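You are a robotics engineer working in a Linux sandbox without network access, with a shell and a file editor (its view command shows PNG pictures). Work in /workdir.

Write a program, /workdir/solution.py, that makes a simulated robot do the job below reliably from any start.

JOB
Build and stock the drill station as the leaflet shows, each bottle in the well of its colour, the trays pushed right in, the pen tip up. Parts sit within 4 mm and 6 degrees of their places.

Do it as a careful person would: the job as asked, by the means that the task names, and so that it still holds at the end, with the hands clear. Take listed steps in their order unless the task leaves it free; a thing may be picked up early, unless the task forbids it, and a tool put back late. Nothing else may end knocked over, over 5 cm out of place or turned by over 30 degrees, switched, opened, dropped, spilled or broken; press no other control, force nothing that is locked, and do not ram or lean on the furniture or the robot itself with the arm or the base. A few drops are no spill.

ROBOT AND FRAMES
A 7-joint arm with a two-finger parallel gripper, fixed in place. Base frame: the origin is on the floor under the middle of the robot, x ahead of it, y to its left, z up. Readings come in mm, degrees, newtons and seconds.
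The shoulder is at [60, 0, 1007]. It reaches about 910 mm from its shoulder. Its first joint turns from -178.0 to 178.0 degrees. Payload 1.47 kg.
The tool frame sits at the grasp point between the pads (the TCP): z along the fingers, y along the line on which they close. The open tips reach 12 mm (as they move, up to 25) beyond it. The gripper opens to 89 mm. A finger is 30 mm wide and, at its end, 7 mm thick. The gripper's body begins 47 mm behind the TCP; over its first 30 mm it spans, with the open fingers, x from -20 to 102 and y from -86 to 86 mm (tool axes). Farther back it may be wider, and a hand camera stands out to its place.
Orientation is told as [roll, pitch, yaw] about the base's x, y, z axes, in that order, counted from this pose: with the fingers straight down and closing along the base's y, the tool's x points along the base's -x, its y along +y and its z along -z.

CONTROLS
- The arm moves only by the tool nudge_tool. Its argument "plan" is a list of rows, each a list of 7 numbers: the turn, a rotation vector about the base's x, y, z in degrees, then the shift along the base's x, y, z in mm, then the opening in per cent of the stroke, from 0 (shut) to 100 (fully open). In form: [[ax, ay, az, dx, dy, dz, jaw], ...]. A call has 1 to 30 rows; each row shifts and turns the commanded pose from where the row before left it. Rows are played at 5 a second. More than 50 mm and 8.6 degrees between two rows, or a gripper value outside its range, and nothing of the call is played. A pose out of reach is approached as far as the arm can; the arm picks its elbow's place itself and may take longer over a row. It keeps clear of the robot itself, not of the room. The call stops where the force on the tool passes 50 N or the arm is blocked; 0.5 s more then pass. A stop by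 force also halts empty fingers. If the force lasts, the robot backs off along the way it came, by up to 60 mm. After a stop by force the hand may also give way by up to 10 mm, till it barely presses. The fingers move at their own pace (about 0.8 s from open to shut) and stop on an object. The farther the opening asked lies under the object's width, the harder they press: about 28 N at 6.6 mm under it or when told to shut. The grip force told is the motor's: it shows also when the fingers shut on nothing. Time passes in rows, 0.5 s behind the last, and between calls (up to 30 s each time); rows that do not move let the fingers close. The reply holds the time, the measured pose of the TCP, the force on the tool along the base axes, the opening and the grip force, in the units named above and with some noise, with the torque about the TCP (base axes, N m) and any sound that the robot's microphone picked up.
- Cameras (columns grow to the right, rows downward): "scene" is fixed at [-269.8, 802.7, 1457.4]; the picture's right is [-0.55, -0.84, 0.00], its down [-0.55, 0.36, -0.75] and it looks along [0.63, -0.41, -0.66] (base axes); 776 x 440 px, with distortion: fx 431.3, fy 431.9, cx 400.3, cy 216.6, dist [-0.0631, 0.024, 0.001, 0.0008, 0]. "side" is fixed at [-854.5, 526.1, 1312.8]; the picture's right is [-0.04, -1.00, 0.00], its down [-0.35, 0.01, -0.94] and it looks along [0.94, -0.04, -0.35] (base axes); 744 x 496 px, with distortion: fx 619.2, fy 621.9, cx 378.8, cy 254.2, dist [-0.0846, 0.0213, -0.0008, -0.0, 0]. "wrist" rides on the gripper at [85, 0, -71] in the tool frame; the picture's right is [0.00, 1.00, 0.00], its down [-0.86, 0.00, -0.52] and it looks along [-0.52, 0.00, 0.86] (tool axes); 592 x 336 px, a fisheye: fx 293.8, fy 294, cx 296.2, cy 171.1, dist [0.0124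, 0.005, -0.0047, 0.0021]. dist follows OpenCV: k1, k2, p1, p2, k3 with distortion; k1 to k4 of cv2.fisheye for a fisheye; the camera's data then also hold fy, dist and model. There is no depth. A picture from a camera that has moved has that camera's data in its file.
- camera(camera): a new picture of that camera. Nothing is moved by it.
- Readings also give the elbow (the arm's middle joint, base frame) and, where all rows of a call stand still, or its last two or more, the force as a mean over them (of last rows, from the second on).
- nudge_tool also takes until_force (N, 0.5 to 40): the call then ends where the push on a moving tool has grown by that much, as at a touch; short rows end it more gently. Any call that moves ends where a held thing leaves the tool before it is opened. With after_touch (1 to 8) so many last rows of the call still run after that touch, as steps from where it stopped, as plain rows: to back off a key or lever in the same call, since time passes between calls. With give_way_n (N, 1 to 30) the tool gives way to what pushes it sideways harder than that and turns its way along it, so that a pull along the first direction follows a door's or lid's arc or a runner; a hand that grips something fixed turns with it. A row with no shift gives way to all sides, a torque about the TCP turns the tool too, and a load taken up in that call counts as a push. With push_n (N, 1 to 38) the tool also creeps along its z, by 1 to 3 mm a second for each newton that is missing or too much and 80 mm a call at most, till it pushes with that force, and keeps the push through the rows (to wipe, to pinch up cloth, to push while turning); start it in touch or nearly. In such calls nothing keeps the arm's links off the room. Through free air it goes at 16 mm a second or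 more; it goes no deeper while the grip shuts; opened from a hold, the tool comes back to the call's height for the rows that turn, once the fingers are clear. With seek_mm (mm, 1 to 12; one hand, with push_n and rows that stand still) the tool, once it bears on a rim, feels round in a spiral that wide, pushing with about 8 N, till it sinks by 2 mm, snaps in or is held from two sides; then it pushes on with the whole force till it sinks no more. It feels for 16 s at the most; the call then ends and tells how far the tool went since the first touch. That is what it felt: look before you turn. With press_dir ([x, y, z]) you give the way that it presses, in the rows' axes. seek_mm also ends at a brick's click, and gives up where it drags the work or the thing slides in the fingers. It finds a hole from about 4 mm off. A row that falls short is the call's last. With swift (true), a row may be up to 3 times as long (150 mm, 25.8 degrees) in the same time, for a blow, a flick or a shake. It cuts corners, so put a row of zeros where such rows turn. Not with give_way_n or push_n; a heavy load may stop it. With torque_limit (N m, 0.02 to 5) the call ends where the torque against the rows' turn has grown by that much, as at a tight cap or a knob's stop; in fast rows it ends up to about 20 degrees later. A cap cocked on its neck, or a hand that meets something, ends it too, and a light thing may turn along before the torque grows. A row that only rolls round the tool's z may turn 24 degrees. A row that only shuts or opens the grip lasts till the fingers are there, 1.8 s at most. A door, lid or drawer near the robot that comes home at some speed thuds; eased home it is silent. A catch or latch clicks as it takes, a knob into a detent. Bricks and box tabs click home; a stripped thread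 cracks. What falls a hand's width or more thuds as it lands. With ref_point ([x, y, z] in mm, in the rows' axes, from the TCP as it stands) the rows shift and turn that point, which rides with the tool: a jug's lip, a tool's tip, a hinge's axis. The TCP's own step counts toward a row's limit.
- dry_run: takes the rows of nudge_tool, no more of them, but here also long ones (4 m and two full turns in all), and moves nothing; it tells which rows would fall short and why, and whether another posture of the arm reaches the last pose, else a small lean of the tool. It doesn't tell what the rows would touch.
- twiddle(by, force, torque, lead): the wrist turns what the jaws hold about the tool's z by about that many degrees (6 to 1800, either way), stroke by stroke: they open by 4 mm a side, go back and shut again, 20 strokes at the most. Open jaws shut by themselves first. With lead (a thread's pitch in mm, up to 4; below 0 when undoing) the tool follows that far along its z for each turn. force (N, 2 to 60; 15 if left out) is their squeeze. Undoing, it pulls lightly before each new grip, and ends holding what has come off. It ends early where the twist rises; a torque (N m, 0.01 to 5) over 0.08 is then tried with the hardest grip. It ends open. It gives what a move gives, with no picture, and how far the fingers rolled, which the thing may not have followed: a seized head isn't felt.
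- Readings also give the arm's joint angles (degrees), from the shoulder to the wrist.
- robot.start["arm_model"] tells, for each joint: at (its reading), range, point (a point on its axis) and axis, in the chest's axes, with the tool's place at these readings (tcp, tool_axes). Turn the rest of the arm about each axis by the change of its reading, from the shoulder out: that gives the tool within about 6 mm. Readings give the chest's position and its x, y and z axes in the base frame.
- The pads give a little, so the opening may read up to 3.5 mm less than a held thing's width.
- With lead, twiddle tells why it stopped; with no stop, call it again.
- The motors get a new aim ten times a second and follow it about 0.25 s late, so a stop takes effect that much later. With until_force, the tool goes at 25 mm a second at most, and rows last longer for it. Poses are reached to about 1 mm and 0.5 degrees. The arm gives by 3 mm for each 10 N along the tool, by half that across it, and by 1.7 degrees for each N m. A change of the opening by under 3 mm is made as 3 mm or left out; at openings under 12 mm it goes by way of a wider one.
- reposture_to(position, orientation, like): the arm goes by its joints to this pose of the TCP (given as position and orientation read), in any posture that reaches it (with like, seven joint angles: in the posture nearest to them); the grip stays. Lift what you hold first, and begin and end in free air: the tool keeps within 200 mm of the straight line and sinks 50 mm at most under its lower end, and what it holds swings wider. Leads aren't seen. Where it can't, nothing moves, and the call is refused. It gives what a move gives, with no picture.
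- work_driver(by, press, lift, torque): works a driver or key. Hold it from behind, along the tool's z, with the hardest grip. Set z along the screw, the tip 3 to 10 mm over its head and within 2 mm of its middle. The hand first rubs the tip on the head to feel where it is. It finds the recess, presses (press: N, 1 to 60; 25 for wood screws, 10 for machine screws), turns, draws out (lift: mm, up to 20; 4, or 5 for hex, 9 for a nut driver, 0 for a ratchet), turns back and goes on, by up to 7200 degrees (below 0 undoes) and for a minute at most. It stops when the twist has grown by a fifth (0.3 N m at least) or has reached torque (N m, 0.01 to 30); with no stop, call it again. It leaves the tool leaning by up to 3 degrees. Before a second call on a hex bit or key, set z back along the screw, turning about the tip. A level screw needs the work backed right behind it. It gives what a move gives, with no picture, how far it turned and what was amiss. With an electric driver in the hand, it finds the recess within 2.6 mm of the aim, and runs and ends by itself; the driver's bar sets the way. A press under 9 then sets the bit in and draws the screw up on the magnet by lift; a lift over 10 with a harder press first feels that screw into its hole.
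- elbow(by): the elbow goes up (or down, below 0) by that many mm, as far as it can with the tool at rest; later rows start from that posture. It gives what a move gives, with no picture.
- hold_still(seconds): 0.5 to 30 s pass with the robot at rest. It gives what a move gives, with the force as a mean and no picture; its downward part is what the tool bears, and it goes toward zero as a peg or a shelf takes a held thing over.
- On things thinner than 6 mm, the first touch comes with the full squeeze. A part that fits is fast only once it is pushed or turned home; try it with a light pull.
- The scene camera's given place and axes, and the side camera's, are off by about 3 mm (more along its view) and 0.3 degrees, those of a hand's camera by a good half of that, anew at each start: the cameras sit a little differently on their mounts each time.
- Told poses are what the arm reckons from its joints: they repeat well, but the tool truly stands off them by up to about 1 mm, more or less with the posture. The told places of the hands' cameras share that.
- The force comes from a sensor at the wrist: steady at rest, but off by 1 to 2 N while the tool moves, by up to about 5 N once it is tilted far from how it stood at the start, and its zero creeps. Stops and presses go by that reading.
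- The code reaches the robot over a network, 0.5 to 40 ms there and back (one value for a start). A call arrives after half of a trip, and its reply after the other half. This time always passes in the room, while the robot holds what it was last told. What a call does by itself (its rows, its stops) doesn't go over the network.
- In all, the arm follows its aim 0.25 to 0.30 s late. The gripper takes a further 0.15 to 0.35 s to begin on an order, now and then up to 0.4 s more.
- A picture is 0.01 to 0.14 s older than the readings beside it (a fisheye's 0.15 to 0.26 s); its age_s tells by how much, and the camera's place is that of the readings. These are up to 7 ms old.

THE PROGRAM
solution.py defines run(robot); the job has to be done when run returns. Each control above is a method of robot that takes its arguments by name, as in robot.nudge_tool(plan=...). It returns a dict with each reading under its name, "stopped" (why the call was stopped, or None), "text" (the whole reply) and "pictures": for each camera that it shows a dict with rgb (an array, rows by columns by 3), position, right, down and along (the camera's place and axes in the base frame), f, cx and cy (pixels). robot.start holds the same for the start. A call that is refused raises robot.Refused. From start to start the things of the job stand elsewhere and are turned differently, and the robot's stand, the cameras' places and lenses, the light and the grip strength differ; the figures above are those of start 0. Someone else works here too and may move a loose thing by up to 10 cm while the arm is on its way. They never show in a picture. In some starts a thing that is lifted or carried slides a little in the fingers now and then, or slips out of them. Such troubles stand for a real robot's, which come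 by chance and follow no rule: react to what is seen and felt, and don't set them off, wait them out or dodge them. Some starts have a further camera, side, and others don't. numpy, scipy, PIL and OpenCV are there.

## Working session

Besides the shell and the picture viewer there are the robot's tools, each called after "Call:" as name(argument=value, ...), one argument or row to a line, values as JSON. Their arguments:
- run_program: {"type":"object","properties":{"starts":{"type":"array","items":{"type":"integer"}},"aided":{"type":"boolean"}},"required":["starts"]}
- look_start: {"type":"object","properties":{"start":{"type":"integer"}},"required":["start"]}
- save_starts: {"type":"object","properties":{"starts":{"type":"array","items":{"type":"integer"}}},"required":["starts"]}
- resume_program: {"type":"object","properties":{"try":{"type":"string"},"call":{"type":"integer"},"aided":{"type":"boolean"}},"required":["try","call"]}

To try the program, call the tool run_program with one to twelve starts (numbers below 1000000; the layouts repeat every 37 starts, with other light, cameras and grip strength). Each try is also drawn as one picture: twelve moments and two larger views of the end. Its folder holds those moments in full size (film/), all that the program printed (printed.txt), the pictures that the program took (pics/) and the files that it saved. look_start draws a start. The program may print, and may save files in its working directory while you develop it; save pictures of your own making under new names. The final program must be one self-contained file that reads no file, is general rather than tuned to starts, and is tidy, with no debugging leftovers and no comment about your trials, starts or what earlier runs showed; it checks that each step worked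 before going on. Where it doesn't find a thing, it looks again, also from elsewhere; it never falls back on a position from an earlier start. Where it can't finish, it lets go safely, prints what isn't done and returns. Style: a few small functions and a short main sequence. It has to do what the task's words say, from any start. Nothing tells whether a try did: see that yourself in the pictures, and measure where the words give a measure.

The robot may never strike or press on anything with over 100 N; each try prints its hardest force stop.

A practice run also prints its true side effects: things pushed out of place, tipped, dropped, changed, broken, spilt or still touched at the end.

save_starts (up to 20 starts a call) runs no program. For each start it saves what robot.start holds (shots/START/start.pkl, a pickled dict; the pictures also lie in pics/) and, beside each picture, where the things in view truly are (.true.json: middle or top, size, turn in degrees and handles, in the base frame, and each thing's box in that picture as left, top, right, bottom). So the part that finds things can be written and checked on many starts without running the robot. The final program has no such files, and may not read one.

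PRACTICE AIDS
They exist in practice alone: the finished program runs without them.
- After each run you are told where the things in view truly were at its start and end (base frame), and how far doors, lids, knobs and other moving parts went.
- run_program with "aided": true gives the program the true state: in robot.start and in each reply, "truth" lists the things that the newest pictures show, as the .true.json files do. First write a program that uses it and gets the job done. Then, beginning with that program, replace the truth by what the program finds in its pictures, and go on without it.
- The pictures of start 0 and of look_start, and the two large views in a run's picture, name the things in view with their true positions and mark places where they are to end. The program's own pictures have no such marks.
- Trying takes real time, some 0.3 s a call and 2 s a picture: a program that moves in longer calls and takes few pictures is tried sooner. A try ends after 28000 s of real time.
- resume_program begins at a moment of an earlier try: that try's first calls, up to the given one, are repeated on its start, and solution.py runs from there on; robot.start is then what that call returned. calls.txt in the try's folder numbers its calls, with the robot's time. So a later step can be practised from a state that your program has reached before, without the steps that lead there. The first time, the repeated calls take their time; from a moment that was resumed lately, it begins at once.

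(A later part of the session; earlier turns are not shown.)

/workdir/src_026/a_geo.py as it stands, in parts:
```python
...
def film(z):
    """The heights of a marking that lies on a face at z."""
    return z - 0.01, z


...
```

Call:
run_program(
  starts=[4,6,11,18,25,27,29,31,32,33,35,1],
  aided=true,
)

```text
start 4: the program ran to its end; ended at 1380 s after 1092 calls; force stops 0; side effects: none; picture: runs/026_start4/film.png
truly, at the start (base frame, mm): station base middle [452.0, 363.0, 751.0], turned -47.0 degrees; railed tower side middle [642.0, 263.0, 806.0], turned -45.0 degrees; railed tower side middle [684.0, 221.0, 806.0], turned -45.0 degrees; tower back middle [732.0, 173.0, 801.0], turned -45.0 degrees; tower roof middle [564.0, 150.0, 756.0], turned -45.0 degrees; blue tower tray middle [329.0, 549.0, 752.0], turned -42.0 degrees; pink tower tray middle [142.0, 499.0, 752.0], turned 136.0 degrees; yellow tower tray middle [300.0, 669.0, 752.0], turned -135.0 degrees; teal tower tray middle [217.0, 386.0, 752.0], turned 68.0 degrees; red drill bottle middle [125.0, 679.0, 754.0], turned -125.0 degrees; orange drill bottle middle [625.0, -35.0, 771.0], turned -74.0 degrees; yellow drill bottle middle [207.0, 715.0, 771.0], turned -33.0 degrees; green drill bottle middle [608.0, 64.0, 771.0], turned -45.0 degrees; teal drill bottle middle [85.0, 541.0, 771.0], turned -109.0 degrees; blue drill bottle middle [735.0, 6.0, 754.0], turned -132.0 degrees; purple drill bottle middle [674.0, 128.0, 771.0], turned -148.0 degrees
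truly, at the end (base frame, mm): station base middle [452.0, 363.0, 751.0], turned -48.0 degrees; railed tower side middle [426.0, 380.0, 806.0], turned -47.0 degrees; railed tower side middle [467.0, 336.0, 806.0], turned 133.0 degrees; tower back middle [487.0, 394.0, 802.0], turned -48.0 degrees; tower roof middle [447.0, 358.0, 866.0], turned -47.0 degrees; blue tower tray middle [440.0, 351.0, 779.0], turned -47.0 degrees; pink tower tray middle [439.0, 351.0, 800.0], turned -48.0 degrees; yellow tower tray middle [439.0, 351.0, 821.0], turned -47.0 degrees; teal tower tray middle [439.0, 350.0, 842.0], turned -48.0 degrees; red drill bottle middle [372.0, 453.0, 771.0], turned -164.0 degrees; orange drill bottle middle [403.0, 420.0, 771.0], turned -93.0 degrees; yellow drill bottle middle [505.0, 308.0, 771.0], turned -80.0 degrees; green drill bottle middle [536.0, 275.0, 771.0], turned -96.0 degrees; teal drill bottle middle [339.0, 423.0, 771.0], turned -152.0 degrees; blue drill bottle middle [369.0, 390.0, 771.0], turned 30.0 degrees; purple drill bottle middle [472.0, 278.0, 771.0], turned 180.0 degrees
the back slipped out of the fingers
the fingers missed the roof
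not done: nothing

start 6: the program ran to its end; ended at 1131 s after 880 calls; force stops 0; side effects: none; picture: runs/026_start6/film.png
truly, at the start (base frame, mm): station base middle [507.0, 10.0, 751.0], turned -90.0 degrees; railed tower side middle [544.0, -205.0, 806.0], turned -87.0 degrees; railed tower side middle [547.0, -265.0, 806.0], turned -87.0 degrees; tower back middle [550.0, -331.0, 801.0], turned -87.0 degrees; tower roof middle [411.0, -236.0, 756.0], turned -87.0 degrees; blue tower tray middle [511.0, 216.0, 752.0], turned -95.0 degrees; pink tower tray middle [364.0, 317.0, 752.0], turned -95.0 degrees; yellow tower tray middle [519.0, 304.0, 752.0], turned -95.0 degrees; teal tower tray middle [357.0, 229.0, 752.0], turned -95.0 degrees; red drill bottle middle [440.0, 409.0, 771.0], turned -41.0 degrees; orange drill bottle middle [370.0, -461.0, 754.0], turned -174.0 degrees; yellow drill bottle middle [551.0, 412.0, 771.0], turned -5.0 degrees; green drill bottle middle [385.0, -329.0, 771.0], turned -87.0 degrees; teal drill bottle middle [330.0, 380.0, 771.0], turned -5.0 degrees; blue drill bottle middle [452.0, -388.0, 771.0], turned -87.0 degrees; purple drill bottle middle [450.0, -326.0, 771.0], turned -87.0 degrees
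truly, at the end (base frame, mm): station base middle [507.0, 10.0, 751.0], turned -90.0 degrees; railed tower side middle [499.0, 40.0, 806.0], turned -90.0 degrees; railed tower side middle [499.0, -21.0, 806.0], turned 90.0 degrees; tower back middle [553.0, 10.0, 802.0], turned -90.0 degrees; tower roof middle [500.0, 10.0, 866.0], turned 90.0 degrees; blue tower tray middle [489.0, 10.0, 779.0], turned -90.0 degrees; pink tower tray middle [490.0, 9.0, 800.0], turned -89.0 degrees; yellow tower tray middle [490.0, 10.0, 821.0], turned -89.0 degrees; teal tower tray middle [490.0, 10.0, 842.0], turned -89.0 degrees; red drill bottle middle [508.0, 130.0, 771.0], turned -72.0 degrees; orange drill bottle middle [508.0, 86.0, 771.0], turned 124.0 degrees; yellow drill bottle middle [508.0, -66.0, 771.0], turned -49.0 degrees; green drill bottle middle [509.0, -112.0, 771.0], turned -103.0 degrees; teal drill bottle middle [463.0, 130.0, 771.0], turned -33.0 degrees; blue drill bottle middle [464.0, 86.0, 771.0], turned -11.0 degrees; purple drill bottle middle [464.0, -67.0, 771.0], turned -34.0 degrees
the purple bottle has shifted in the fingers
not done: nothing

start 11: the program ran to its end; ended at 1169 s after 934 calls; force stops 0; side effects: none; picture: runs/026_start11/film.png
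truly, at the start (base frame, mm): station base middle [460.0, 453.0, 751.0], turned -45.0 degrees; railed tower side middle [642.0, 334.0, 806.0], turned -45.0 degrees; railed tower side middle [684.0, 291.0, 806.0], turned -45.0 degrees; tower back middle [732.0, 244.0, 801.0], turned -45.0 degrees; tower roof middle [524.0, 196.0, 756.0], turned -89.0 degrees; blue tower tray middle [327.0, 634.0, 752.0], turned -41.0 degrees; pink tower tray middle [178.0, 581.0, 752.0], turned 145.0 degrees; yellow tower tray middle [260.0, 691.0, 752.0], turned -41.0 degrees; teal tower tray middle [225.0, 517.0, 752.0], turned -41.0 degrees; red drill bottle middle [147.0, 664.0, 771.0], turned 160.0 degrees; orange drill bottle middle [648.0, -1.0, 754.0], turned -136.0 degrees; yellow drill bottle middle [214.0, 760.0, 771.0], turned -41.0 degrees; green drill bottle middle [636.0, 146.0, 771.0], turned 177.0 degrees; teal drill bottle middle [61.0, 647.0, 771.0], turned -124.0 degrees; blue drill bottle middle [706.0, 115.0, 771.0], turned 117.0 degrees; purple drill bottle middle [680.0, 192.0, 771.0], turned -78.0 degrees
truly, at the end (base frame, mm): station base middle [460.0, 453.0, 751.0], turned -45.0 degrees; railed tower side middle [433.0, 468.0, 806.0], turned -45.0 degrees; railed tower side middle [476.0, 426.0, 806.0], turned 135.0 degrees; tower back middle [493.0, 485.0, 802.0], turned 135.0 degrees; tower roof middle [454.0, 446.0, 866.0], turned -45.0 degrees; blue tower tray middle [448.0, 440.0, 779.0], turned -45.0 degrees; pink tower tray middle [448.0, 440.0, 800.0], turned -45.0 degrees; yellow tower tray middle [447.0, 440.0, 821.0], turned -45.0 degrees; teal tower tray middle [446.0, 440.0, 842.0], turned -45.0 degrees; red drill bottle middle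 [375.0, 539.0, 771.0], turned 146.0 degrees; orange drill bottle middle [407.0, 508.0, 771.0], turned 102.0 degrees; yellow drill bottle middle [516.0, 400.0, 771.0], turned -163.0 degrees; green drill bottle middle [547.0, 369.0, 771.0], turned -125.0 degrees; teal drill bottle middle [343.0, 507.0, 771.0], turned -157.0 degrees; blue drill bottle middle [376.0, 476.0, 771.0], turned -177.0 degrees; purple drill bottle middle [484.0, 368.0, 771.0], turned -49.0 degrees
the pink bottle slipped out of the fingers
not done: nothing

start 18: the program ran to its end; ended at 1055 s after 878 calls; force stops 0; side effects: none; picture: runs/026_start18/film.png
truly, at the start (base frame, mm): station base middle [384.0, 371.0, 751.0], turned -39.0 degrees; railed tower side middle [565.0, 262.0, 806.0], turned -44.0 degrees; railed tower side middle [608.0, 220.0, 806.0], turned -44.0 degrees; tower back middle [656.0, 173.0, 801.0], turned -44.0 degrees; tower roof middle [489.0, 147.0, 756.0], turned -44.0 degrees; blue tower tray middle [259.0, 564.0, 752.0], turned -45.0 degrees; pink tower tray middle [87.0, 517.0, 752.0], turned -45.0 degrees; yellow tower tray middle [197.0, 626.0, 752.0], turned -45.0 degrees; teal tower tray middle [145.0, 366.0, 750.0], turned -69.0 degrees; red drill bottle middle [57.0, 600.0, 771.0], turned -45.0 degrees; orange drill bottle middle [579.0, -22.0, 771.0], turned -54.0 degrees; yellow drill bottle middle [156.0, 698.0, 771.0], turned -45.0 degrees; green drill bottle middle [479.0, 38.0, 771.0], turned 98.0 degrees; teal drill bottle middle [7.0, 550.0, 771.0], turned -45.0 degrees; blue drill bottle middle [647.0, 43.0, 771.0], turned 152.0 degrees; purple drill bottle middle [579.0, 108.0, 771.0], turned -44.0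 degrees
truly, at the end (base frame, mm): station base middle [384.0, 371.0, 751.0], turned -39.0 degrees; railed tower side middle [403.0, 346.0, 806.0], turned 141.0 degrees; railed tower side middle [356.0, 384.0, 806.0], turned -39.0 degrees; tower back middle [413.0, 406.0, 801.0], turned -40.0 degrees; tower roof middle [379.0, 365.0, 866.0], turned -39.0 degrees; blue tower tray middle [372.0, 355.0, 779.0], turned -39.0 degrees; pink tower tray middle [373.0, 356.0, 800.0], turned -39.0 degrees; yellow tower tray middle [372.0, 356.0, 821.0], turned -39.0 degrees; teal tower tray middle [373.0, 356.0, 842.0], turned -39.0 degrees; red drill bottle middle [291.0, 449.0, 771.0], turned -126.0 degrees; orange drill bottle middle [326.0, 421.0, 771.0], turned -44.0 degrees; yellow drill bottle middle [445.0, 325.0, 771.0], turned -164.0 degrees; green drill bottle middle [479.0, 297.0, 771.0], turned 63.0 degrees; teal drill bottle middle [262.0, 414.0, 771.0], turned -78.0 degrees; blue drill bottle middle [298.0, 386.0, 771.0], turned -145.0 degrees; purple drill bottle middle [415.0, 290.0, 771.0], turned -4.0 degrees
the blue tray has shifted in the fingers
not done: nothing

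start 25: the program ran to its end; ended at 1893 s after 1424 calls; force stops 0; side effects: none; picture: runs/026_start25/film.png
truly, at the start (base frame, mm): station base middle [471.0, 383.0, 751.0], turned -40.0 degrees; railed tower side middle [642.0, 263.0, 806.0], turned -45.0 degrees; railed tower side middle [684.0, 221.0, 806.0], turned -45.0 degrees; tower back middle [732.0, 173.0, 801.0], turned -45.0 degrees; tower roof middle [505.0, 96.0, 756.0], turned 80.0 degrees; blue tower tray middle [332.0, 561.0, 752.0], turned -43.0 degrees; pink tower tray middle [162.0, 506.0, 752.0], turned -43.0 degrees; yellow tower tray middle [267.0, 621.0, 752.0], turned -43.0 degrees; teal tower tray middle [271.0, 365.0, 749.0], turned 59.0 degrees; red drill bottle middle [101.0, 592.0, 771.0], turned -142.0 degrees; orange drill bottle middle [701.0, 29.0, 771.0], turned 91.0 degrees; yellow drill bottle middle [223.0, 691.0, 771.0], turned -43.0 degrees; green drill bottle middle [604.0, 49.0, 771.0], turned -40.0 degrees; teal drill bottle middle [80.0, 526.0, 771.0], turned 85.0 degrees; blue drill bottle middle [787.0, 64.0, 754.0], turned 46.0 degrees; purple drill bottle middle [654.0, 110.0, 771.0], turned -45.0 degrees
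truly, at the end (base frame, mm): station base middle [471.0, 383.0, 751.0], turned -40.0 degrees; railed tower side middle [490.0, 357.0, 806.0], turned 140.0 degrees; railed tower side middle [443.0, 396.0, 806.0], turned -40.0 degrees; tower back middle [501.0, 417.0, 801.0], turned 140.0 degrees; tower roof middle [467.0, 377.0, 866.0], turned 140.0 degrees; blue tower tray middle [459.0, 369.0, 779.0], turned -40.0 degrees; pink tower tray middle [460.0, 368.0, 800.0], turned -40.0 degrees; yellow tower tray middle [461.0, 368.0, 821.0], turned -40.0 degrees; teal tower tray middle [460.0, 369.0, 842.0], turned -40.0 degrees; red drill bottle middle [381.0, 463.0, 771.0], turned -178.0 degrees; orange drill bottle middle [415.0, 433.0, 771.0], turned 166.0 degrees; yellow drill bottle middle [531.0, 335.0, 771.0], turned -89.0 degrees; green drill bottle middle [566.0, 307.0, 771.0], turned 19.0 degrees; teal drill bottle middle [352.0, 428.0, 771.0], turned 55.0 degrees; blue drill bottle middle [385.0, 398.0, 771.0], turned 158.0 degrees; purple drill bottle middle [502.0, 301.0, 771.0], turned 20.0 degrees
the blue bottle is not where it was
the back slipped out of the fingers
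the fingers missed the back
the back does not go in
the back does not go in
the back does not go in
the back does not go in
the back does not go in
not done: nothing

start 27: the program ran to its end; ended at 1066 s after 871 calls; force stops 0; side effects: none; picture: runs/026_start27/film.png
truly, at the start (base frame, mm): station base middle [389.0, 380.0, 751.0], turned -55.0 degrees; railed tower side middle [573.0, 270.0, 806.0], turned -43.0 degrees; railed tower side middle [617.0, 229.0, 806.0], turned -43.0 degrees; tower back middle [666.0, 183.0, 801.0], turned -43.0 degrees; tower roof middle [499.0, 155.0, 756.0], turned -43.0 degrees; blue tower tray middle [255.0, 548.0, 752.0], turned -45.0 degrees; pink tower tray middle [83.0, 501.0, 752.0], turned -45.0 degrees; yellow tower tray middle [219.0, 617.0, 752.0], turned -48.0 degrees; teal tower tray middle [146.0, 438.0, 752.0], turned -45.0 degrees; red drill bottle middle [33.0, 669.0, 754.0], turned -145.0 degrees; orange drill bottle middle [591.0, 27.0, 771.0], turned -43.0 degrees; yellow drill bottle middle [162.0, 712.0, 771.0], turned -153.0 degrees; green drill bottle middle [546.0, 70.0, 771.0], turned -43.0 degrees; teal drill bottle middle [-1.0, 555.0, 771.0], turned 112.0 degrees; blue drill bottle middle [660.0, 56.0, 771.0], turned 89.0 degrees; purple drill bottle middle [590.0, 117.0, 771.0], turned -43.0 degrees
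truly, at the end (base frame, mm): station base middle [389.0, 380.0, 751.0], turned -55.0 degrees; railed tower side middle [365.0, 401.0, 806.0], turned -55.0 degrees; railed tower side middle [400.0, 351.0, 806.0], turned 125.0 degrees; tower back middle [426.0, 406.0, 801.0], turned -56.0 degrees; tower roof middle [383.0, 376.0, 866.0], turned -55.0 degrees; blue tower tray middle [373.0, 369.0, 779.0], turned -55.0 degrees; pink tower tray middle [374.0, 370.0, 800.0], turned -55.0 degrees; yellow tower tray middle [373.0, 371.0, 821.0], turned -55.0 degrees; teal tower tray middle [372.0, 370.0, 842.0], turned -55.0 degrees; red drill bottle middle [321.0, 481.0, 771.0], turned -175.0 degrees; orange drill bottle middle [347.0, 444.0, 771.0], turned 16.0 degrees; yellow drill bottle middle [434.0, 319.0, 771.0], turned 73.0 degrees; green drill bottle middle [460.0, 282.0, 771.0], turned 5.0 degrees; teal drill bottle middle [285.0, 456.0, 771.0], turned 81.0 degrees; blue drill bottle middle [310.0, 419.0, 771.0], turned 107.0 degrees; purple drill bottle middle [397.0, 294.0, 771.0], turned 14.0 degrees
not done: nothing

start 29: the program ran to its end; ended at 1195 s after 954 calls; force stops 0; side effects: none; picture: runs/026_start29/film.png
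truly, at the start (base frame, mm): station base middle [371.0, 441.0, 751.0], turned -49.0 degrees; railed tower side middle [571.0, 334.0, 806.0], turned -45.0 degrees; railed tower side middle [614.0, 291.0, 806.0], turned -45.0 degrees; tower back middle [661.0, 244.0, 801.0], turned -45.0 degrees; tower roof middle [467.0, 190.0, 756.0], turned -135.0 degrees; blue tower tray middle [248.0, 615.0, 752.0], turned -50.0 degrees; pink tower tray middle [72.0, 582.0, 752.0], turned -50.0 degrees; yellow tower tray middle [191.0, 682.0, 752.0], turned -50.0 degrees; teal tower tray middle [124.0, 463.0, 752.0], turned -125.0 degrees; red drill bottle middle [49.0, 667.0, 771.0], turned -50.0 degrees; orange drill bottle middle [591.0, 7.0, 754.0], turned -134.0 degrees; yellow drill bottle middle [133.0, 783.0, 771.0], turned 19.0 degrees; green drill bottle middle [537.0, 134.0, 771.0], turned -45.0 degrees; teal drill bottle middle [-4.0, 622.0, 771.0], turned -50.0 degrees; blue drill bottle middle [613.0, 104.0, 771.0], turned 96.0 degrees; purple drill bottle middle [608.0, 197.0, 771.0], turned 75.0 degrees
truly, at the end (base frame, mm): station base middle [371.0, 441.0, 751.0], turned -49.0 degrees; railed tower side middle [346.0, 458.0, 806.0], turned -50.0 degrees; railed tower side middle [385.0, 413.0, 806.0], turned 131.0 degrees; tower back middle [407.0, 472.0, 802.0], turned -49.0 degrees; tower roof middle [365.0, 436.0, 866.0], turned -49.0 degrees; blue tower tray middle [359.0, 429.0, 779.0], turned -49.0 degrees; pink tower tray middle [358.0, 429.0, 800.0], turned -49.0 degrees; yellow tower tray middle [358.0, 429.0, 821.0], turned -49.0 degrees; teal tower tray middle [358.0, 429.0, 842.0], turned -49.0 degrees; red drill bottle middle [295.0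, 534.0, 771.0], turned 8.0 degrees; orange drill bottle middle [324.0, 500.0, 771.0], turned -60.0 degrees; yellow drill bottle middle [422.0, 385.0, 771.0], turned 66.0 degrees; green drill bottle middle [452.0, 351.0, 771.0], turned -1.0 degrees; teal drill bottle middle [261.0, 505.0, 771.0], turned -78.0 degrees; blue drill bottle middle [289.0, 471.0, 771.0], turned -15.0 degrees; purple drill bottle middle [388.0, 355.0, 771.0], turned 104.0 degrees
the blue bottle slipped out of the fingers
the left side has shifted in the fingers
the yellow tray slipped out of the fingers
not done: nothing

start 31: the program ran to its end; ended at 1157 s after 951 calls; force stops 0; side effects: none; picture: runs/026_start31/film.png
truly, at the start (base frame, mm): station base middle [460.0, 382.0, 751.0], turned -45.0 degrees; railed tower side middle [642.0, 263.0, 806.0], turned -45.0 degrees; railed tower side middle [684.0, 221.0, 806.0], turned -45.0 degrees; tower back middle [732.0, 173.0, 801.0], turned -45.0 degrees; tower roof middle [564.0, 150.0, 756.0], turned -45.0 degrees; blue tower tray middle [326.0, 548.0, 752.0], turned -45.0 degrees; pink tower tray middle [154.0, 501.0, 752.0], turned -45.0 degrees; yellow tower tray middle [264.0, 610.0, 752.0], turned -45.0 degrees; teal tower tray middle [228.0, 388.0, 751.0], turned 131.0 degrees; red drill bottle middle [48.0, 612.0, 754.0], turned 54.0 degrees; orange drill bottle middle [695.0, 35.0, 771.0], turned -74.0 degrees; yellow drill bottle middle [188.0, 684.0, 771.0], turned 107.0 degrees; green drill bottle middle [608.0, 64.0, 771.0], turned -45.0 degrees; teal drill bottle middle [64.0, 529.0, 771.0], turned 125.0 degrees; blue drill bottle middle [747.0, 70.0, 771.0], turned 10.0 degrees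; purple drill bottle middle [654.0, 110.0, 771.0], turned -45.0 degrees
truly, at the end (base frame, mm): station base middle [460.0, 382.0, 751.0], turned -45.0 degrees; railed tower side middle [433.0, 398.0, 806.0], turned -45.0 degrees; railed tower side middle [475.0, 355.0, 806.0], turned 135.0 degrees; tower back middle [492.0, 414.0, 801.0], turned -45.0 degrees; tower roof middle [454.0, 376.0, 866.0], turned -45.0 degrees; blue tower tray middle [446.0, 369.0, 779.0], turned -46.0 degrees; pink tower tray middle [447.0, 369.0, 800.0], turned -45.0 degrees; yellow tower tray middle [447.0, 369.0, 821.0], turned -45.0 degrees; teal tower tray middle [447.0, 369.0, 842.0], turned -45.0 degrees; red drill bottle middle [375.0, 469.0, 771.0], turned -48.0 degrees; orange drill bottle middle [408.0, 437.0, 771.0], turned -10.0 degrees; yellow drill bottle middle [515.0, 329.0, 771.0], turned 75.0 degrees; green drill bottle middle [547.0, 298.0, 771.0], turned 15.0 degrees; teal drill bottle middle [344.0, 437.0, 771.0], turned 95.0 degrees; blue drill bottle middle [375.0, 405.0, 771.0], turned 56.0 degrees; purple drill bottle middle [484.0, 297.0, 771.0], turned 31.0 degrees
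not done: nothing

start 32: the program ran to its end; ended at 1122 s after 929 calls; force stops 0; side effects: none; picture: runs/026_start32/film.png
truly, at the start (base frame, mm): station base middle [495.0, 415.0, 751.0], turned -41.0 degrees; railed tower side middle [677.0, 298.0, 806.0], turned -45.0 degrees; railed tower side middle [720.0, 256.0, 806.0], turned -45.0 degrees; tower back middle [767.0, 209.0, 801.0], turned -45.0 degrees; tower roof middle [600.0, 185.0, 756.0], turned -45.0 degrees; blue tower tray middle [361.0, 583.0, 752.0], turned -45.0 degrees; pink tower tray middle [199.0, 493.0, 752.0], turned -135.0 degrees; yellow tower tray middle [305.0, 631.0, 752.0], turned 135.0 degrees; teal tower tray middle [284.0, 365.0, 749.0], turned 58.0 degrees; red drill bottle middle [195.0, 612.0, 771.0], turned 139.0 degrees; orange drill bottle middle [706.0, 57.0, 771.0], turned 180.0 degrees; yellow drill bottle middle [272.0, 694.0, 771.0], turned 95.0 degrees; green drill bottle middle [563.0, 95.0, 771.0], turned 176.0 degrees; teal drill bottle middle [110.0, 602.0, 771.0], turned -118.0 degrees; blue drill bottle middle [742.0, 98.0, 771.0], turned 75.0 degrees; purple drill bottle middle [673.0, 148.0, 771.0], turned 66.0 degrees
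truly, at the end (base frame, mm): station base middle [495.0, 415.0, 751.0], turned -41.0 degrees; railed tower side middle [467.0, 429.0, 806.0], turned -41.0 degrees; railed tower side middle [512.0, 390.0, 806.0], turned 139.0 degrees; tower back middle [524.0, 449.0, 802.0], turned -41.0 degrees; tower roof middle [489.0, 410.0, 866.0], turned -41.0 degrees; blue tower tray middle [482.0, 402.0, 779.0], turned -41.0 degrees; pink tower tray middle [483.0, 401.0, 800.0], turned -41.0 degrees; yellow tower tray middle [482.0, 402.0, 821.0], turned -41.0 degrees; teal tower tray middle [483.0, 402.0, 842.0], turned -41.0 degrees; red drill bottle middle [405.0, 496.0, 771.0], turned -146.0 degrees; orange drill bottle middle [439.0, 466.0, 771.0], turned 103.0 degrees; yellow drill bottle middle [553.0, 367.0, 771.0], turned 52.0 degrees; green drill bottle middle [588.0, 337.0, 771.0], turned -83.0 degrees; teal drill bottle middle [375.0, 463.0, 771.0], turned -150.0 degrees; blue drill bottle middle [410.0, 432.0, 771.0], turned 109.0 degrees; purple drill bottle middle [525.0, 333.0, 771.0], turned 176.0 degrees
the green bottle is not where it was
not done: nothing

start 33: the program ran to its end; ended at 1025 s after 847 calls; force stops 0; side effects: none; picture: runs/026_start33/film.png
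truly, at the start (base frame, mm): station base middle [409.0, 336.0, 751.0], turned -38.0 degrees; railed tower side middle [604.0, 224.0, 806.0], turned -45.0 degrees; railed tower side middle [647.0, 182.0, 806.0], turned -45.0 degrees; tower back middle [695.0, 135.0, 801.0], turned -45.0 degrees; tower roof middle [527.0, 111.0, 756.0], turned -45.0 degrees; blue tower tray middle [291.0, 513.0, 752.0], turned -45.0 degrees; pink tower tray middle [119.0, 465.0, 752.0], turned -45.0 degrees; yellow tower tray middle [228.0, 575.0, 752.0], turned -45.0 degrees; teal tower tray middle [178.0, 326.0, 751.0], turned -154.0 degrees; red drill bottle middle [56.0, 490.0, 771.0], turned 92.0 degrees; orange drill bottle middle [615.0, -19.0, 771.0], turned -45.0 degrees; yellow drill bottle middle [163.0, 680.0, 771.0], turned 167.0 degrees; green drill bottle middle [590.0, 60.0, 771.0], turned 100.0 degrees; teal drill bottle middle [8.0, 514.0, 771.0], turned -50.0 degrees; blue drill bottle middle [682.0, 7.0, 771.0], turned -15.0 degrees; purple drill bottle middle [671.0, 70.0, 771.0], turned 109.0 degrees
truly, at the end (base frame, mm): station base middle [409.0, 336.0, 751.0], turned -38.0 degrees; railed tower side middle [381.0, 348.0, 806.0], turned -38.0 degrees; railed tower side middle [429.0, 311.0, 806.0], turned 142.0 degrees; tower back middle [437.0, 371.0, 801.0], turned -38.0 degrees; tower roof middle [405.0, 330.0, 866.0], turned -38.0 degrees; blue tower tray middle [398.0, 322.0, 779.0], turned -38.0 degrees; pink tower tray middle [399.0, 321.0, 800.0], turned -38.0 degrees; yellow tower tray middle [399.0, 321.0, 821.0], turned -38.0 degrees; teal tower tray middle [399.0, 321.0, 842.0], turned -38.0 degrees; red drill bottle middle [316.0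, 412.0, 771.0], turned -82.0 degrees; orange drill bottle middle [351.0, 385.0, 771.0], turned -75.0 degrees; yellow drill bottle middle [470.0, 291.0, 771.0], turned 71.0 degrees; green drill bottle middle [506.0, 262.0, 771.0], turned 79.0 degrees; teal drill bottle middle [288.0, 376.0, 771.0], turned -93.0 degrees; blue drill bottle middle [324.0, 349.0, 771.0], turned 28.0 degrees; purple drill bottle middle [443.0, 256.0, 771.0], turned 106.0 degrees
not done: nothing

start 35: the program ran to its end; ended at 1175 s after 931 calls; force stops 0; side effects: none; picture: runs/026_start35/film.png
truly, at the start (base frame, mm): station base middle [400.0, 455.0, 751.0], turned -46.0 degrees; railed tower side middle [571.0, 334.0, 806.0], turned -45.0 degrees; railed tower side middle [614.0, 291.0, 806.0], turned -45.0 degrees; tower back middle [661.0, 244.0, 801.0], turned -45.0 degrees; tower roof middle [494.0, 221.0, 756.0], turned -45.0 degrees; blue tower tray middle [269.0, 616.0, 752.0], turned -46.0 degrees; pink tower tray middle [97.0, 571.0, 752.0], turned -46.0 degrees; yellow tower tray middle [219.0, 722.0, 752.0], turned -14.0 degrees; teal tower tray middle [158.0, 508.0, 752.0], turned -46.0 degrees; red drill bottle middle [61.0, 627.0, 771.0], turned -129.0 degrees; orange drill bottle middle [607.0, 81.0, 771.0], turned -20.0 degrees; yellow drill bottle middle [103.0, 789.0, 754.0], turned 55.0 degrees; green drill bottle middle [547.0, 111.0, 771.0], turned 14.0 degrees; teal drill bottle middle [17.0, 606.0, 771.0], turned -46.0 degrees; blue drill bottle middle [627.0, 136.0, 771.0], turned -45.0 degrees; purple drill bottle middle [576.0, 165.0, 771.0], turned -57.0 degrees
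truly, at the end (base frame, mm): station base middle [400.0, 455.0, 751.0], turned -46.0 degrees; railed tower side middle [373.0, 471.0, 806.0], turned -46.0 degrees; railed tower side middle [415.0, 428.0, 806.0], turned 134.0 degrees; tower back middle [433.0, 487.0, 802.0], turned -46.0 degrees; tower roof middle [395.0, 450.0, 866.0], turned -46.0 degrees; blue tower tray middle [388.0, 442.0, 779.0], turned -46.0 degrees; pink tower tray middle [386.0, 443.0, 800.0], turned -46.0 degrees; yellow tower tray middle [387.0, 444.0, 821.0], turned -46.0 degrees; teal tower tray middle [387.0, 444.0, 842.0], turned -46.0 degrees; red drill bottle middle [317.0, 544.0, 771.0], turned -54.0 degrees; orange drill bottle middle [349.0, 510.0, 771.0], turned 71.0 degrees; yellow drill bottle middle [454.0, 402.0, 771.0], turned -35.0 degrees; green drill bottle middle [485.0, 369.0, 771.0], turned 70.0 degrees; teal drill bottle middle [285.0, 512.0, 771.0], turned -72.0 degrees; blue drill bottle middle [316.0, 480.0, 771.0], turned 33.0 degrees; purple drill bottle middle [422.0, 371.0, 771.0], turned -28.0 degrees
the yellow bottle has shifted in the fingers
the wax pot is not where it was
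not done: nothing

start 1: the program ran to its end; ended at 1179 s after 921 calls; force stops 0; side effects: none; picture: runs/026_start1/film.png
truly, at the start (base frame, mm): station base middle [505.0, -13.0, 751.0], turned -91.0 degrees; railed tower side middle [590.0, -218.0, 806.0], turned -90.0 degrees; railed tower side middle [590.0, -278.0, 806.0], turned -90.0 degrees; tower back middle [590.0, -345.0, 801.0], turned -90.0 degrees; tower roof middle [455.0, -243.0, 756.0], turned -90.0 degrees; blue tower tray middle [602.0, 204.0, 752.0], turned -91.0 degrees; pink tower tray middle [449.0, 295.0, 752.0], turned -91.0 degrees; yellow tower tray middle [604.0, 292.0, 752.0], turned -91.0 degrees; teal tower tray middle [447.0, 207.0, 752.0], turned -91.0 degrees; red drill bottle middle [501.0, 408.0, 771.0], turned 168.0 degrees; orange drill bottle middle [417.0, -352.0, 771.0], turned 81.0 degrees; yellow drill bottle middle [642.0, 410.0, 771.0], turned 26.0 degrees; green drill bottle middle [375.0, -304.0, 771.0], turned 87.0 degrees; teal drill bottle middle [422.0, 404.0, 771.0], turned 138.0 degrees; blue drill bottle middle [496.0, -455.0, 754.0], turned -173.0 degrees; purple drill bottle middle [515.0, -330.0, 771.0], turned -70.0 degrees
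truly, at the end (base frame, mm): station base middle [505.0, -13.0, 751.0], turned -91.0 degrees; railed tower side middle [497.0, 17.0, 806.0], turned -91.0 degrees; railed tower side middle [497.0, -43.0, 806.0], turned 89.0 degrees; tower back middle [550.0, -14.0, 802.0], turned -91.0 degrees; tower roof middle [497.0, -13.0, 866.0], turned -91.0 degrees; blue tower tray middle [486.0, -12.0, 779.0], turned -91.0 degrees; pink tower tray middle [487.0, -12.0, 800.0], turned -91.0 degrees; yellow tower tray middle [487.0, -12.0, 821.0], turned -91.0 degrees; teal tower tray middle [487.0, -12.0, 842.0], turned -90.0 degrees; red drill bottle middle [508.0, 108.0, 771.0], turned -162.0 degrees; orange drill bottle middle [508.0, 62.0, 771.0], turned -163.0 degrees; yellow drill bottle middle [506.0, -89.0, 771.0], turned -108.0 degrees; green drill bottle middle [506.0, -135.0, 771.0], turned 160.0 degrees; teal drill bottle middle [463.0, 109.0, 771.0], turned 108.0 degrees; blue drill bottle middle [463.0, 63.0, 771.0], turned 33.0 degrees; purple drill bottle middle [461.0, -89.0, 771.0], turned 23.0 degrees
the pink tray is not where it was
the yellow tray has shifted in the fingers
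the yellow tray has shifted in the fingers
not done: nothing
```

```bash
cd /workdir && ls runs/026_start25 runs/026_start25/film && python -c "
from PIL import Image
im=Image.open('runs/026_start25/film.png');print(im.size)
import glob
for f in sorted(glob.glob('runs/026_start25/film/*')): print(f, Image.open(f).size if f.endswith('png') else '')
"; cat src/a_geo.py src/b_parts.py
```

```text
runs/026_start25:
calls.txt
film
film.png
log.txt
pics
printed.txt
solution.py
start.pkl
states.pkl
truth.pkl

runs/026_start25/film:
00_0s.png
01_83s.png
02_121s.png
03_193s.png
04_271s.png
05_448s.png
06_617s.png
07_926s.png
08_1083s.png
09_1332s.png
10_1555s.png
11_1893s.png
(1280, 1000)
runs/026_start25/film/00_0s.png (640, 400)
runs/026_start25/film/01_83s.png (640, 400)
runs/026_start25/film/02_121s.png (640, 400)
runs/026_start25/film/03_193s.png (640, 400)
runs/026_start25/film/04_271s.png (640, 400)
runs/026_start25/film/05_448s.png (640, 400)
runs/026_start25/film/06_617s.png (640, 400)
runs/026_start25/film/07_926s.png (640, 400)
runs/026_start25/film/08_1083s.png (640, 400)
runs/026_start25/film/09_1332s.png (640, 400)
runs/026_start25/film/10_1555s.png (640, 400)
runs/026_start25/film/11_1893s.png (640, 400)
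"""Builds and stocks the drill station.

Lengths are in mm, angles in degrees, forces in newtons; a pose is a 4x4 matrix.
Every part is a handful of convex solids. The same model serves to find the part
in the pictures, to measure how it sits in the fingers and to keep the hand clear of it.
"""
from dataclasses import dataclass, field
from functools import cached_property, lru_cache
from itertools import chain, islice, product
from operator import itemgetter

import cv2
import numpy as np
from numpy.linalg import inv, norm
from scipy.spatial import ConvexHull
from scipy.spatial.transform import Rotation


class Setback(Exception):
    """A step did not work out."""


class Barred(Setback):
    """The arm cannot go that way."""


class Fumbled(Setback):
    """The fingers did not get round a part."""


# ---------------------------------------------------------------- geometry

def shift(x=0.0, y=0.0, z=0.0):
    pose = np.eye(4)
    pose[:3, 3] = x, y, z
    return pose


def turn(x=0.0, y=0.0, z=0.0):
    """The pose for a rotation vector."""
    pose = np.eye(4)
    pose[:3, :3] = cv2.Rodrigues(np.radians([x, y, z], dtype=float))[0]
    return pose


def twist(step):
    return shift(*step[:3]) @ turn(*step[3:])


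def carry(pose, points):
    return points @ pose[:3, :3].T + pose[:3, 3]


def unit(vectors):
    return vectors / (norm(vectors, axis=-1, keepdims=True) + 1e-12)


def difference(start, end):
    """The shift and the rotation vector that lead from one pose to another."""
    rotation = Rotation.from_matrix(end[:3, :3] @ start[:3, :3].T)
    return end[:3, 3] - start[:3, 3], rotation.as_rotvec(degrees=True)


def angle(a, b):
    return np.degrees(np.arccos(np.clip(unit(a) @ unit(b), -1, 1)))


class Solid:
    """A convex piece of a thing, with points strung along its edges."""

    def __init__(self, corners, colour=None, plain=1.0, window=None):
        corners = np.array(corners, float)
        hull = ConvexHull(corners)
        self.colour, self.corners = colour, corners
        self.plain = plain      # how plainly its edges show; clear plastic hardly does
        self.window = window    # for a piece at the bottom of a hollow: the opening through which it is seen
        self.centre = (corners.min(0) + corners.max(0)) / 2
        self.radius = norm(corners - self.centre, axis=1).max()
        self.planes = np.unique(hull.equations.round(5), axis=0)
        rows = []
        for face, corner in np.ndindex(hull.neighbors.shape):
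            other = hull.neighbors[face, corner]
            planes = hull.equations[[face, other]]
            a, b = corners[np.delete(hull.simplices[face], corner)]
            if other > face and planes[0, :3] @ planes[1, :3] < 0.9999 and norm(b - a) > 0.5:
                count = 1 if norm(b - a) < 5.9 else min(int(3 + norm(b - a) / 4), 40)
                for share in (np.arange(count) + 0.5) / count:
                    rows.append(np.r_[a + share * (b - a), unit(b - a), planes.ravel()])
        self.points, self.tangents, *self.faces = np.split(np.array(rows), [3, 6, 10], axis=1)
        self.probes = np.vstack([self.points, corners, corners.mean(0)])

    def showing(self, eye, up):
        """Which edge points the eye sees plainly: the rim of the lit top, and the outline."""
        facing = np.array([face @ np.r_[eye, 1] > 0 for face in self.faces])
        rising = np.array([face[:, :3] @ up for face in self.faces])
        rim = (facing & (rising > 0.8) & (rising[::-1] < 0.6)).any(0)
        rays = self.points - eye
        wall = np.ptp(self.corners @ up) * abs(unit(np.cross(rays, self.tangents)) @ up) / norm(rays, axis=1)
        return rim | (facing[0] != facing[1]) & ((rising.min(0) > -0.8) | (wall > 0.02))

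    def gap(self, points):
        """How near the nearest of the points comes; below zero inside."""
        return (points @ self.planes[:, :3].T + self.planes[:, 3]).max(1).min()

    def crossing(self, eye, points):
        """Where the rays enter the solid (1 is at the point); inf where they miss."""
        rate = (points - eye) @ self.planes[:, :3].T + 1e-9
        at = -(self.planes @ np.r_[eye, 1] + 0.3) / rate
        enter = np.where(rate < 0, at, 0).max(1)
        return np.where(enter < np.where(rate > 0, at, np.inf).min(1), enter, np.inf)


def prism(outline, zs, colour=None):
    return Solid([(x, y, z) for x, y in outline for z in zs], colour)


def box(xs, ys, zs, colour=None):
    return prism(product(xs, ys), zs, colour)


def circle(radius, x=0.0, y=0.0, count=None):
    count = count or (24 if radius > 8 else 12)
    turns = np.arange(count) * 2 * np.pi / count
    return np.c_[x + radius * np.cos(turns), y + radius * np.sin(turns)]


def turned(profile, colour=None, plain=1.0):
    """A round solid from pairs of radius and height."""
    return Solid([(x, y, z) for radius, z in profile for x, y in circle(radius)], colour, plain)


def span(width, middle=0.0):
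    return middle - width / 2, middle + width / 2


def film(z):
    """The heights of a marking that lies on a face at z."""
    return z - 0.01, z


def clearance(these, those):
    """The least gap between two lists of (solid, pose): 30 at the most, and only roughly under -3."""
    if not these or not those:
        return 30.0
    centres = [np.array([carry(pose, solid.centre) for solid, pose in group]) for group in (these, those)]
    radii = [np.array([solid.radius for solid, _ in group]) for group in (these, those)]
    apart = norm(centres[0][:, None] - centres[1], axis=2) - radii[0][:, None] - radii[1]
    least = 30.0
    for i, j in zip(*np.unravel_index(np.argsort(apart, axis=None), apart.shape)):
        if apart[i, j] >= least or least < -3:
            break
        (a, pose_a), (b, pose_b) = these[i], those[j]
        a_in_b = inv(pose_b) @ pose_a
        if b.gap(carry(a_in_b, a.centre)[None]) - a.radius < least:
            least = min(least, b.gap(carry(a_in_b, a.probes)), a.gap(carry(inv(a_in_b), b.probes)))
    return least


# ---------------------------------------------------------------- the kit
# The station's frame lies in the middle of the base's top face: x runs along
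# the base, y from the open front of the tower to its back.

BASE_HEIGHT, MAT, WELL_DEPTH, TAB = 22.0, 6.0, 16.0, 13.0
WELLS = {"red": (-121, 2), "orange": (-76, 2), "yellow": (76, 2), "green": (121, 2),
         "teal": (-121, -43), "blue": (-76, -43), "purple": (76, -43), "pink": (121, -43)}
TOWER_Y, SIDE_X, BACK_Y, TOWER_HEIGHT = -8.0, 33.0, 45.0, 93.5
RAIL_TOPS = {"blue": 10.0, "pink": 31.0, "yellow": 52.0, "teal": 73.0}
PEN_HOLE = (98, 44)
HANDLE_END = np.array([0, -119.5, 4.5])     # in a tray's frame
DOWN = np.diag([-1.0, 1.0, -1.0, 1.0])      # the tool's pose at zero orientation


@dataclass(eq=False)
class Grip:
    tool: np.ndarray    # the tool's pose in the part's frame
    width: float
    cost: float = 0.0


@dataclass(eq=False)
class Part:
    name: str
    solids: list                                # its main body comes first
    rests: list                                 # the ways it can stand or lie, the right way up first
    marks: list = field(default_factory=list)   # holes and rims: seen, but no obstacle
    period: int = 360                           # it looks the same after this turn about its z; 0 if round
    grips: list = field(default_factory=list)
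    slots: tuple = ()                           # where along the rack it may stand
    pose: np.ndarray = None                     # None while it is not known
    last_seen: np.ndarray = None                # the point near which it was lost
    berth: np.ndarray = None                    # its pose in the rack
    mirages: list = field(default_factory=list)     # points where a close look did not bear it out

    def lose(self, near=None):
        self.pose, self.last_seen = None, carry(self.pose, self.middle) if near is None else near
        return self

    @property
    def corners(self):
        return np.vstack([piece.corners for piece in self.solids + self.marks])

    @property
    def middle(self):
        return (self.corners.min(0) + self.corners.max(0)) / 2

    def end_for_end(self, pose):
        centre = carry(pose, self.solids[0].centre if self.period else self.middle)
        return shift(*centre) @ turn(z=180) @ shift(*-centre) @ pose

    def resting(self, pose, height=0.0):
        """The part turned as in this pose, its middle over the origin and its lowest point at the height."""
        return shift(*-carry(pose, self.middle)[:2], height - carry(pose, self.corners)[:, 2].min()) @ pose

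    def tumbles(self):
        """The ways it can lie after a fall: on other things, or leaning on them."""
        return ([self.resting(rest, height) for rest in self.rests for height in (12, 24, 40, 56)]
                + [self.resting(turn(y=tilt) @ turn(z=spin), height) for tilt in range(22, 170, 22) for height in (3, 22)
                   for spin in np.arange(0, self.period or 1, 28 / sine(tilt))])

    def jolts(self):
        """The ways it can stand after falling back on the rack."""
        tilts = np.vstack([(0, 0), circle(11, count=4), circle(24, count=4)])
        return [self.berth @ shift(z=z) @ turn(*tilt) for z in (6, 14) for tilt in tilts if self.berth is not None]

    def placed(self, pose=None):
        return [(solid, self.pose if pose is None else pose) for solid in self.solids]


def tip_reach(opening):
    """How far the finger tips stand beyond the TCP."""
    return np.sqrt(55 ** 2 - (opening / 2 - 9.035) ** 2) - 30.04


def pinches(frame, width, tilt, depth=0.0, aside=0.0, cost=0.0):
    """Grips that close along the frame's y, tilted about it, with the camera on either side.

    The tips reach depth beyond the frame's origin and stand aside along their own edge.
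    """
    fingers = frame @ turn(y=tilt) @ shift(aside, 0, tip_reach(width) - depth)
    return [Grip(fingers @ turn(z=spin) @ DOWN, width, cost) for spin in (0, 180)]


def all_round(z, width, tilt, **how):
    return [grip for spin in range(0, 360 if tilt else 180, 15)
            for grip in pinches(shift(z=z) @ turn(z=spin), width, tilt, **how)]


def sine(degrees):
    return abs(np.sin(np.radians(degrees)))


def base_part():
    marks = [prism(circle(19.1, *at), film(0), colour) for colour, at in WELLS.items()]
    marks += [prism(circle(14.3, *at), film(0)) for at in WELLS.values()]
    marks += [box(span(8.3, x), span(70.5, TOWER_Y), film(0)) for x in (-SIDE_X, SIDE_X)]
    marks += [box(span(40.5), span(6.35, BACK_Y), film(0)), prism(circle(4.6, *PEN_HOLE), film(0))]
    return Part("base", [box(span(286), span(130), (-BASE_HEIGHT, 0))], [shift(z=BASE_HEIGHT)], marks)


def rack_part():
    return Part("rack", [box(span(230), span(90), (MAT - BASE_HEIGHT, 0), "wood")], [shift(z=BASE_HEIGHT)], period=180)


def leaflet_part():
    sheet = Solid(carry(turn(x=-29), box(span(420), (0, 2), (0, 297)).corners), "white")
    stand = Solid(np.vstack([sheet.corners, sheet.corners * (1, 1, 0)]) + (0, 1, 0), plain=0)
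    return Part("leaflet", [sheet, stand], [shift(z=8)])


def bottle_part(colour):
    solids = [turned([(11.8, 1), (11.8, 35.5)], colour, plain=0.25), turned([(14.3, 39.3), (14.3, 50.4)], colour)]
    glass = turned([(13.3, 0), (13.3, 39.3)], plain=0.15)
    grips = [grip for tilt, z, depth in ((0, 36, 0), (15, 36, 0), (30, 36, 0), (45, 36, 0), (55, 37, 3), (70, 38, 6),
                                         (90, 40, 6), (110, 46, 5), (130, 50, 1))
             for grip in all_round(z, 28.6, tilt, depth=depth)]
    grips += [grip for spin in range(0, 360, 15) for aside in (-6, 0, 6)
              for grip in pinches(shift(z=25.4) @ turn(z=spin) @ turn(x=90), 50.7, 0, 2, aside, cost=3)]
    rests = [shift(z=MAT - 1), shift(z=14) @ turn(y=90), shift(z=53) @ turn(y=180)]
    return Part(colour + " bottle", solids, rests, [glass], 0, grips)


def side_part(name):
    solids = [box(span(8), span(96), (0, TOWER_HEIGHT), "wood"),
              box(span(8), span(49.6), (TOWER_HEIGHT, TOWER_HEIGHT + 8), "wood"),
              box(span(8), span(70), (-TAB, 0), "wood")]
    solids += [box((4, 10), span(96), (top - 2.5, top), "dark") for top in RAIL_TOPS.values()]
    grips = [grip for tilt in range(-40, 41, 10) for grip in pinches(shift(z=78 + 15 * sine(tilt)) @ turn(z=90), 8, tilt)]
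    grips += [grip for end, z, tilt in product((-1, 1), (20, 41, 62), range(40, 141, 25))
              for grip in pinches(shift(3, 36 * end, z) @ turn(z=90), 14, end * tilt, cost=12)]
    grips += [grip for end, (tilt, z) in product((-1, 1), ((15, 96.5), (35, 99.3), (45, 101.2), (55, 104)))
              for grip in pinches(shift(-2.5 * end, 0, z), 49.6, end * tilt, aside=15 * end, cost=12)]
    grips += [grip for end in (-1, 1) for grip in pinches(shift(0, 0, -16.5), 70, 90 * end, 2.5, cost=14)]
    rests = [shift(z=BASE_HEIGHT), shift(z=6) @ turn(y=-90), shift(z=12) @ turn(y=90)]
    return Part(name, solids, rests, grips=grips, slots=(30, 90))


def back_part():
    solids = [box(span(56), span(6), (0, 92), "wood"), box(span(40), span(6), (-TAB, 0), "wood")]
    grips = [grip for tilt in range(-40, 41, 10) for grip in pinches(shift(z=77 + 10 * sine(tilt)), 6, tilt)]
    grips += [grip for end, z, tilt in product((-1, 1), (20, 60), range(60, 151, 30))
              for grip in pinches(shift(16 * end, 0, z), 6, end * tilt, cost=12)]
    grips += [grip for end, z, (tilt, aside) in product((-1, 1), (45, 75), ((35, 15), (45, 15), (55, 15), (90, 0)))
              for grip in pinches(shift(0, -1.7 * end, z) @ turn(z=90), 56, end * tilt, aside=aside * end, cost=12)]
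    return Part("back", solids, [shift(z=BASE_HEIGHT), shift(z=5) @ turn(x=90)], period=180, grips=grips, slots=(40,))


def roof_part():
    solids = [box(span(94), span(100), (0, 8), "wood"), turned([(22, 8), (22, 20)])]
    marks = [box(span(9.4, x), span(51.6), film(8)) for x in (-SIDE_X, SIDE_X)] + [prism(circle(17.4), film(20))]
    grips = all_round(10.5, 44, 0) + all_round(13, 44, 20, aside=-7, cost=1)
    return Part("roof", solids, [shift(z=MAT)], marks, 180, grips)


def tray_part(colour):
    """Its frame lies under the middle of its far end."""
    outer, inner = ([(side * x, y) for x, y in half for side in (-1, 1)] for half in (
        [(28, -96), (28, -4.7), (23.3, 0)], [(25, -93), (25, -6), (22, -3)]))
    solids = [prism(outer, (0, 11), colour), box(span(13.8), (HANDLE_END[1], -96), (0, 10.7), colour)]
    grips = [grip for tilt, y in ((0, -128), (15, -127), (15, -130), (25, -121), (32, -118), (40, -117))
             for grip in pinches(shift(0, y, 1.5) @ turn(z=-90), 13.8, tilt, aside=-15)]
    grips += [grip for tilt in (-15, -30) for grip in pinches(shift(0, -99, 1.5) @ turn(z=-90), 13.8, tilt, aside=15)]
    grips += [grip for tilt in (-25, 0, 25) for grip in pinches(shift(0, -52, 7) @ turn(z=90), 56, tilt, aside=-tilt / 4, cost=1)]
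    grips += [grip for end, (z, tilt) in product((-1, 1), ((1.5, 45), (9.5, 135), (9.5, 165)))
              for grip in pinches(shift(0, -55, z) @ turn(z=90), 56, end * tilt, aside=15 * end * np.sign(tilt - 90), cost=5)]
    rests = [shift(z=MAT - 1), turn(x=-90)]         # one that fell on its back is turned over by way of its far end
    floor = Solid(prism(inner, film(1.8)).corners, window=prism(inner, (9.5, 11.3)))
    return Part(colour + " tray", solids, rests, [prism(inner, film(11)), floor], grips=grips)


def pen_part():
    solids = [turned([(5.1, 37), (6.6, 40.3), (6.6, 66.5), (5.1, 73)], "dark"), turned([(4.6, -10.5), (4.6, 37)], "orange"),
              turned([(5.1, 73), (1.4, 90.5)], "orange"), turned([(0.9, 90.5), (0.9, 98)])]
    grips = [grip for tilt in (0, 15, 30, 45) for grip in all_round(46, 13.4, tilt)]
    grips += [grip for tilt, aside in ((35, 9.5), (45, 8.6), (55, 7.2))
              for grip in all_round(48, 13.4, tilt, aside=aside, cost=4)]
    grips += [grip for z, width in ((5, 9.2), (22, 9.2), (53, 13.4)) for grip in all_round(z, width, 90, depth=3.5, cost=4)]
    return Part("pen", solids, [shift(z=BASE_HEIGHT), shift(z=8) @ turn(y=90)], period=0, grips=grips, slots=(100,))


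def pot_part():
    grips = all_round(15, 32.4, 0) + all_round(17, 32.4, 20, aside=-8, cost=1)
    grips += [grip for tilt in (0, 20, 45, 90, 135) for grip in all_round(12, 32.4, tilt, cost=1)]
    return Part("wax pot", [turned([(16.2, 0), (16.2, 23.7)])], [shift(z=MAT - 1), shift(z=19) @ turn(y=90)],
                [prism(circle(11.9), film(23.7), "wax")], 0, grips)
```

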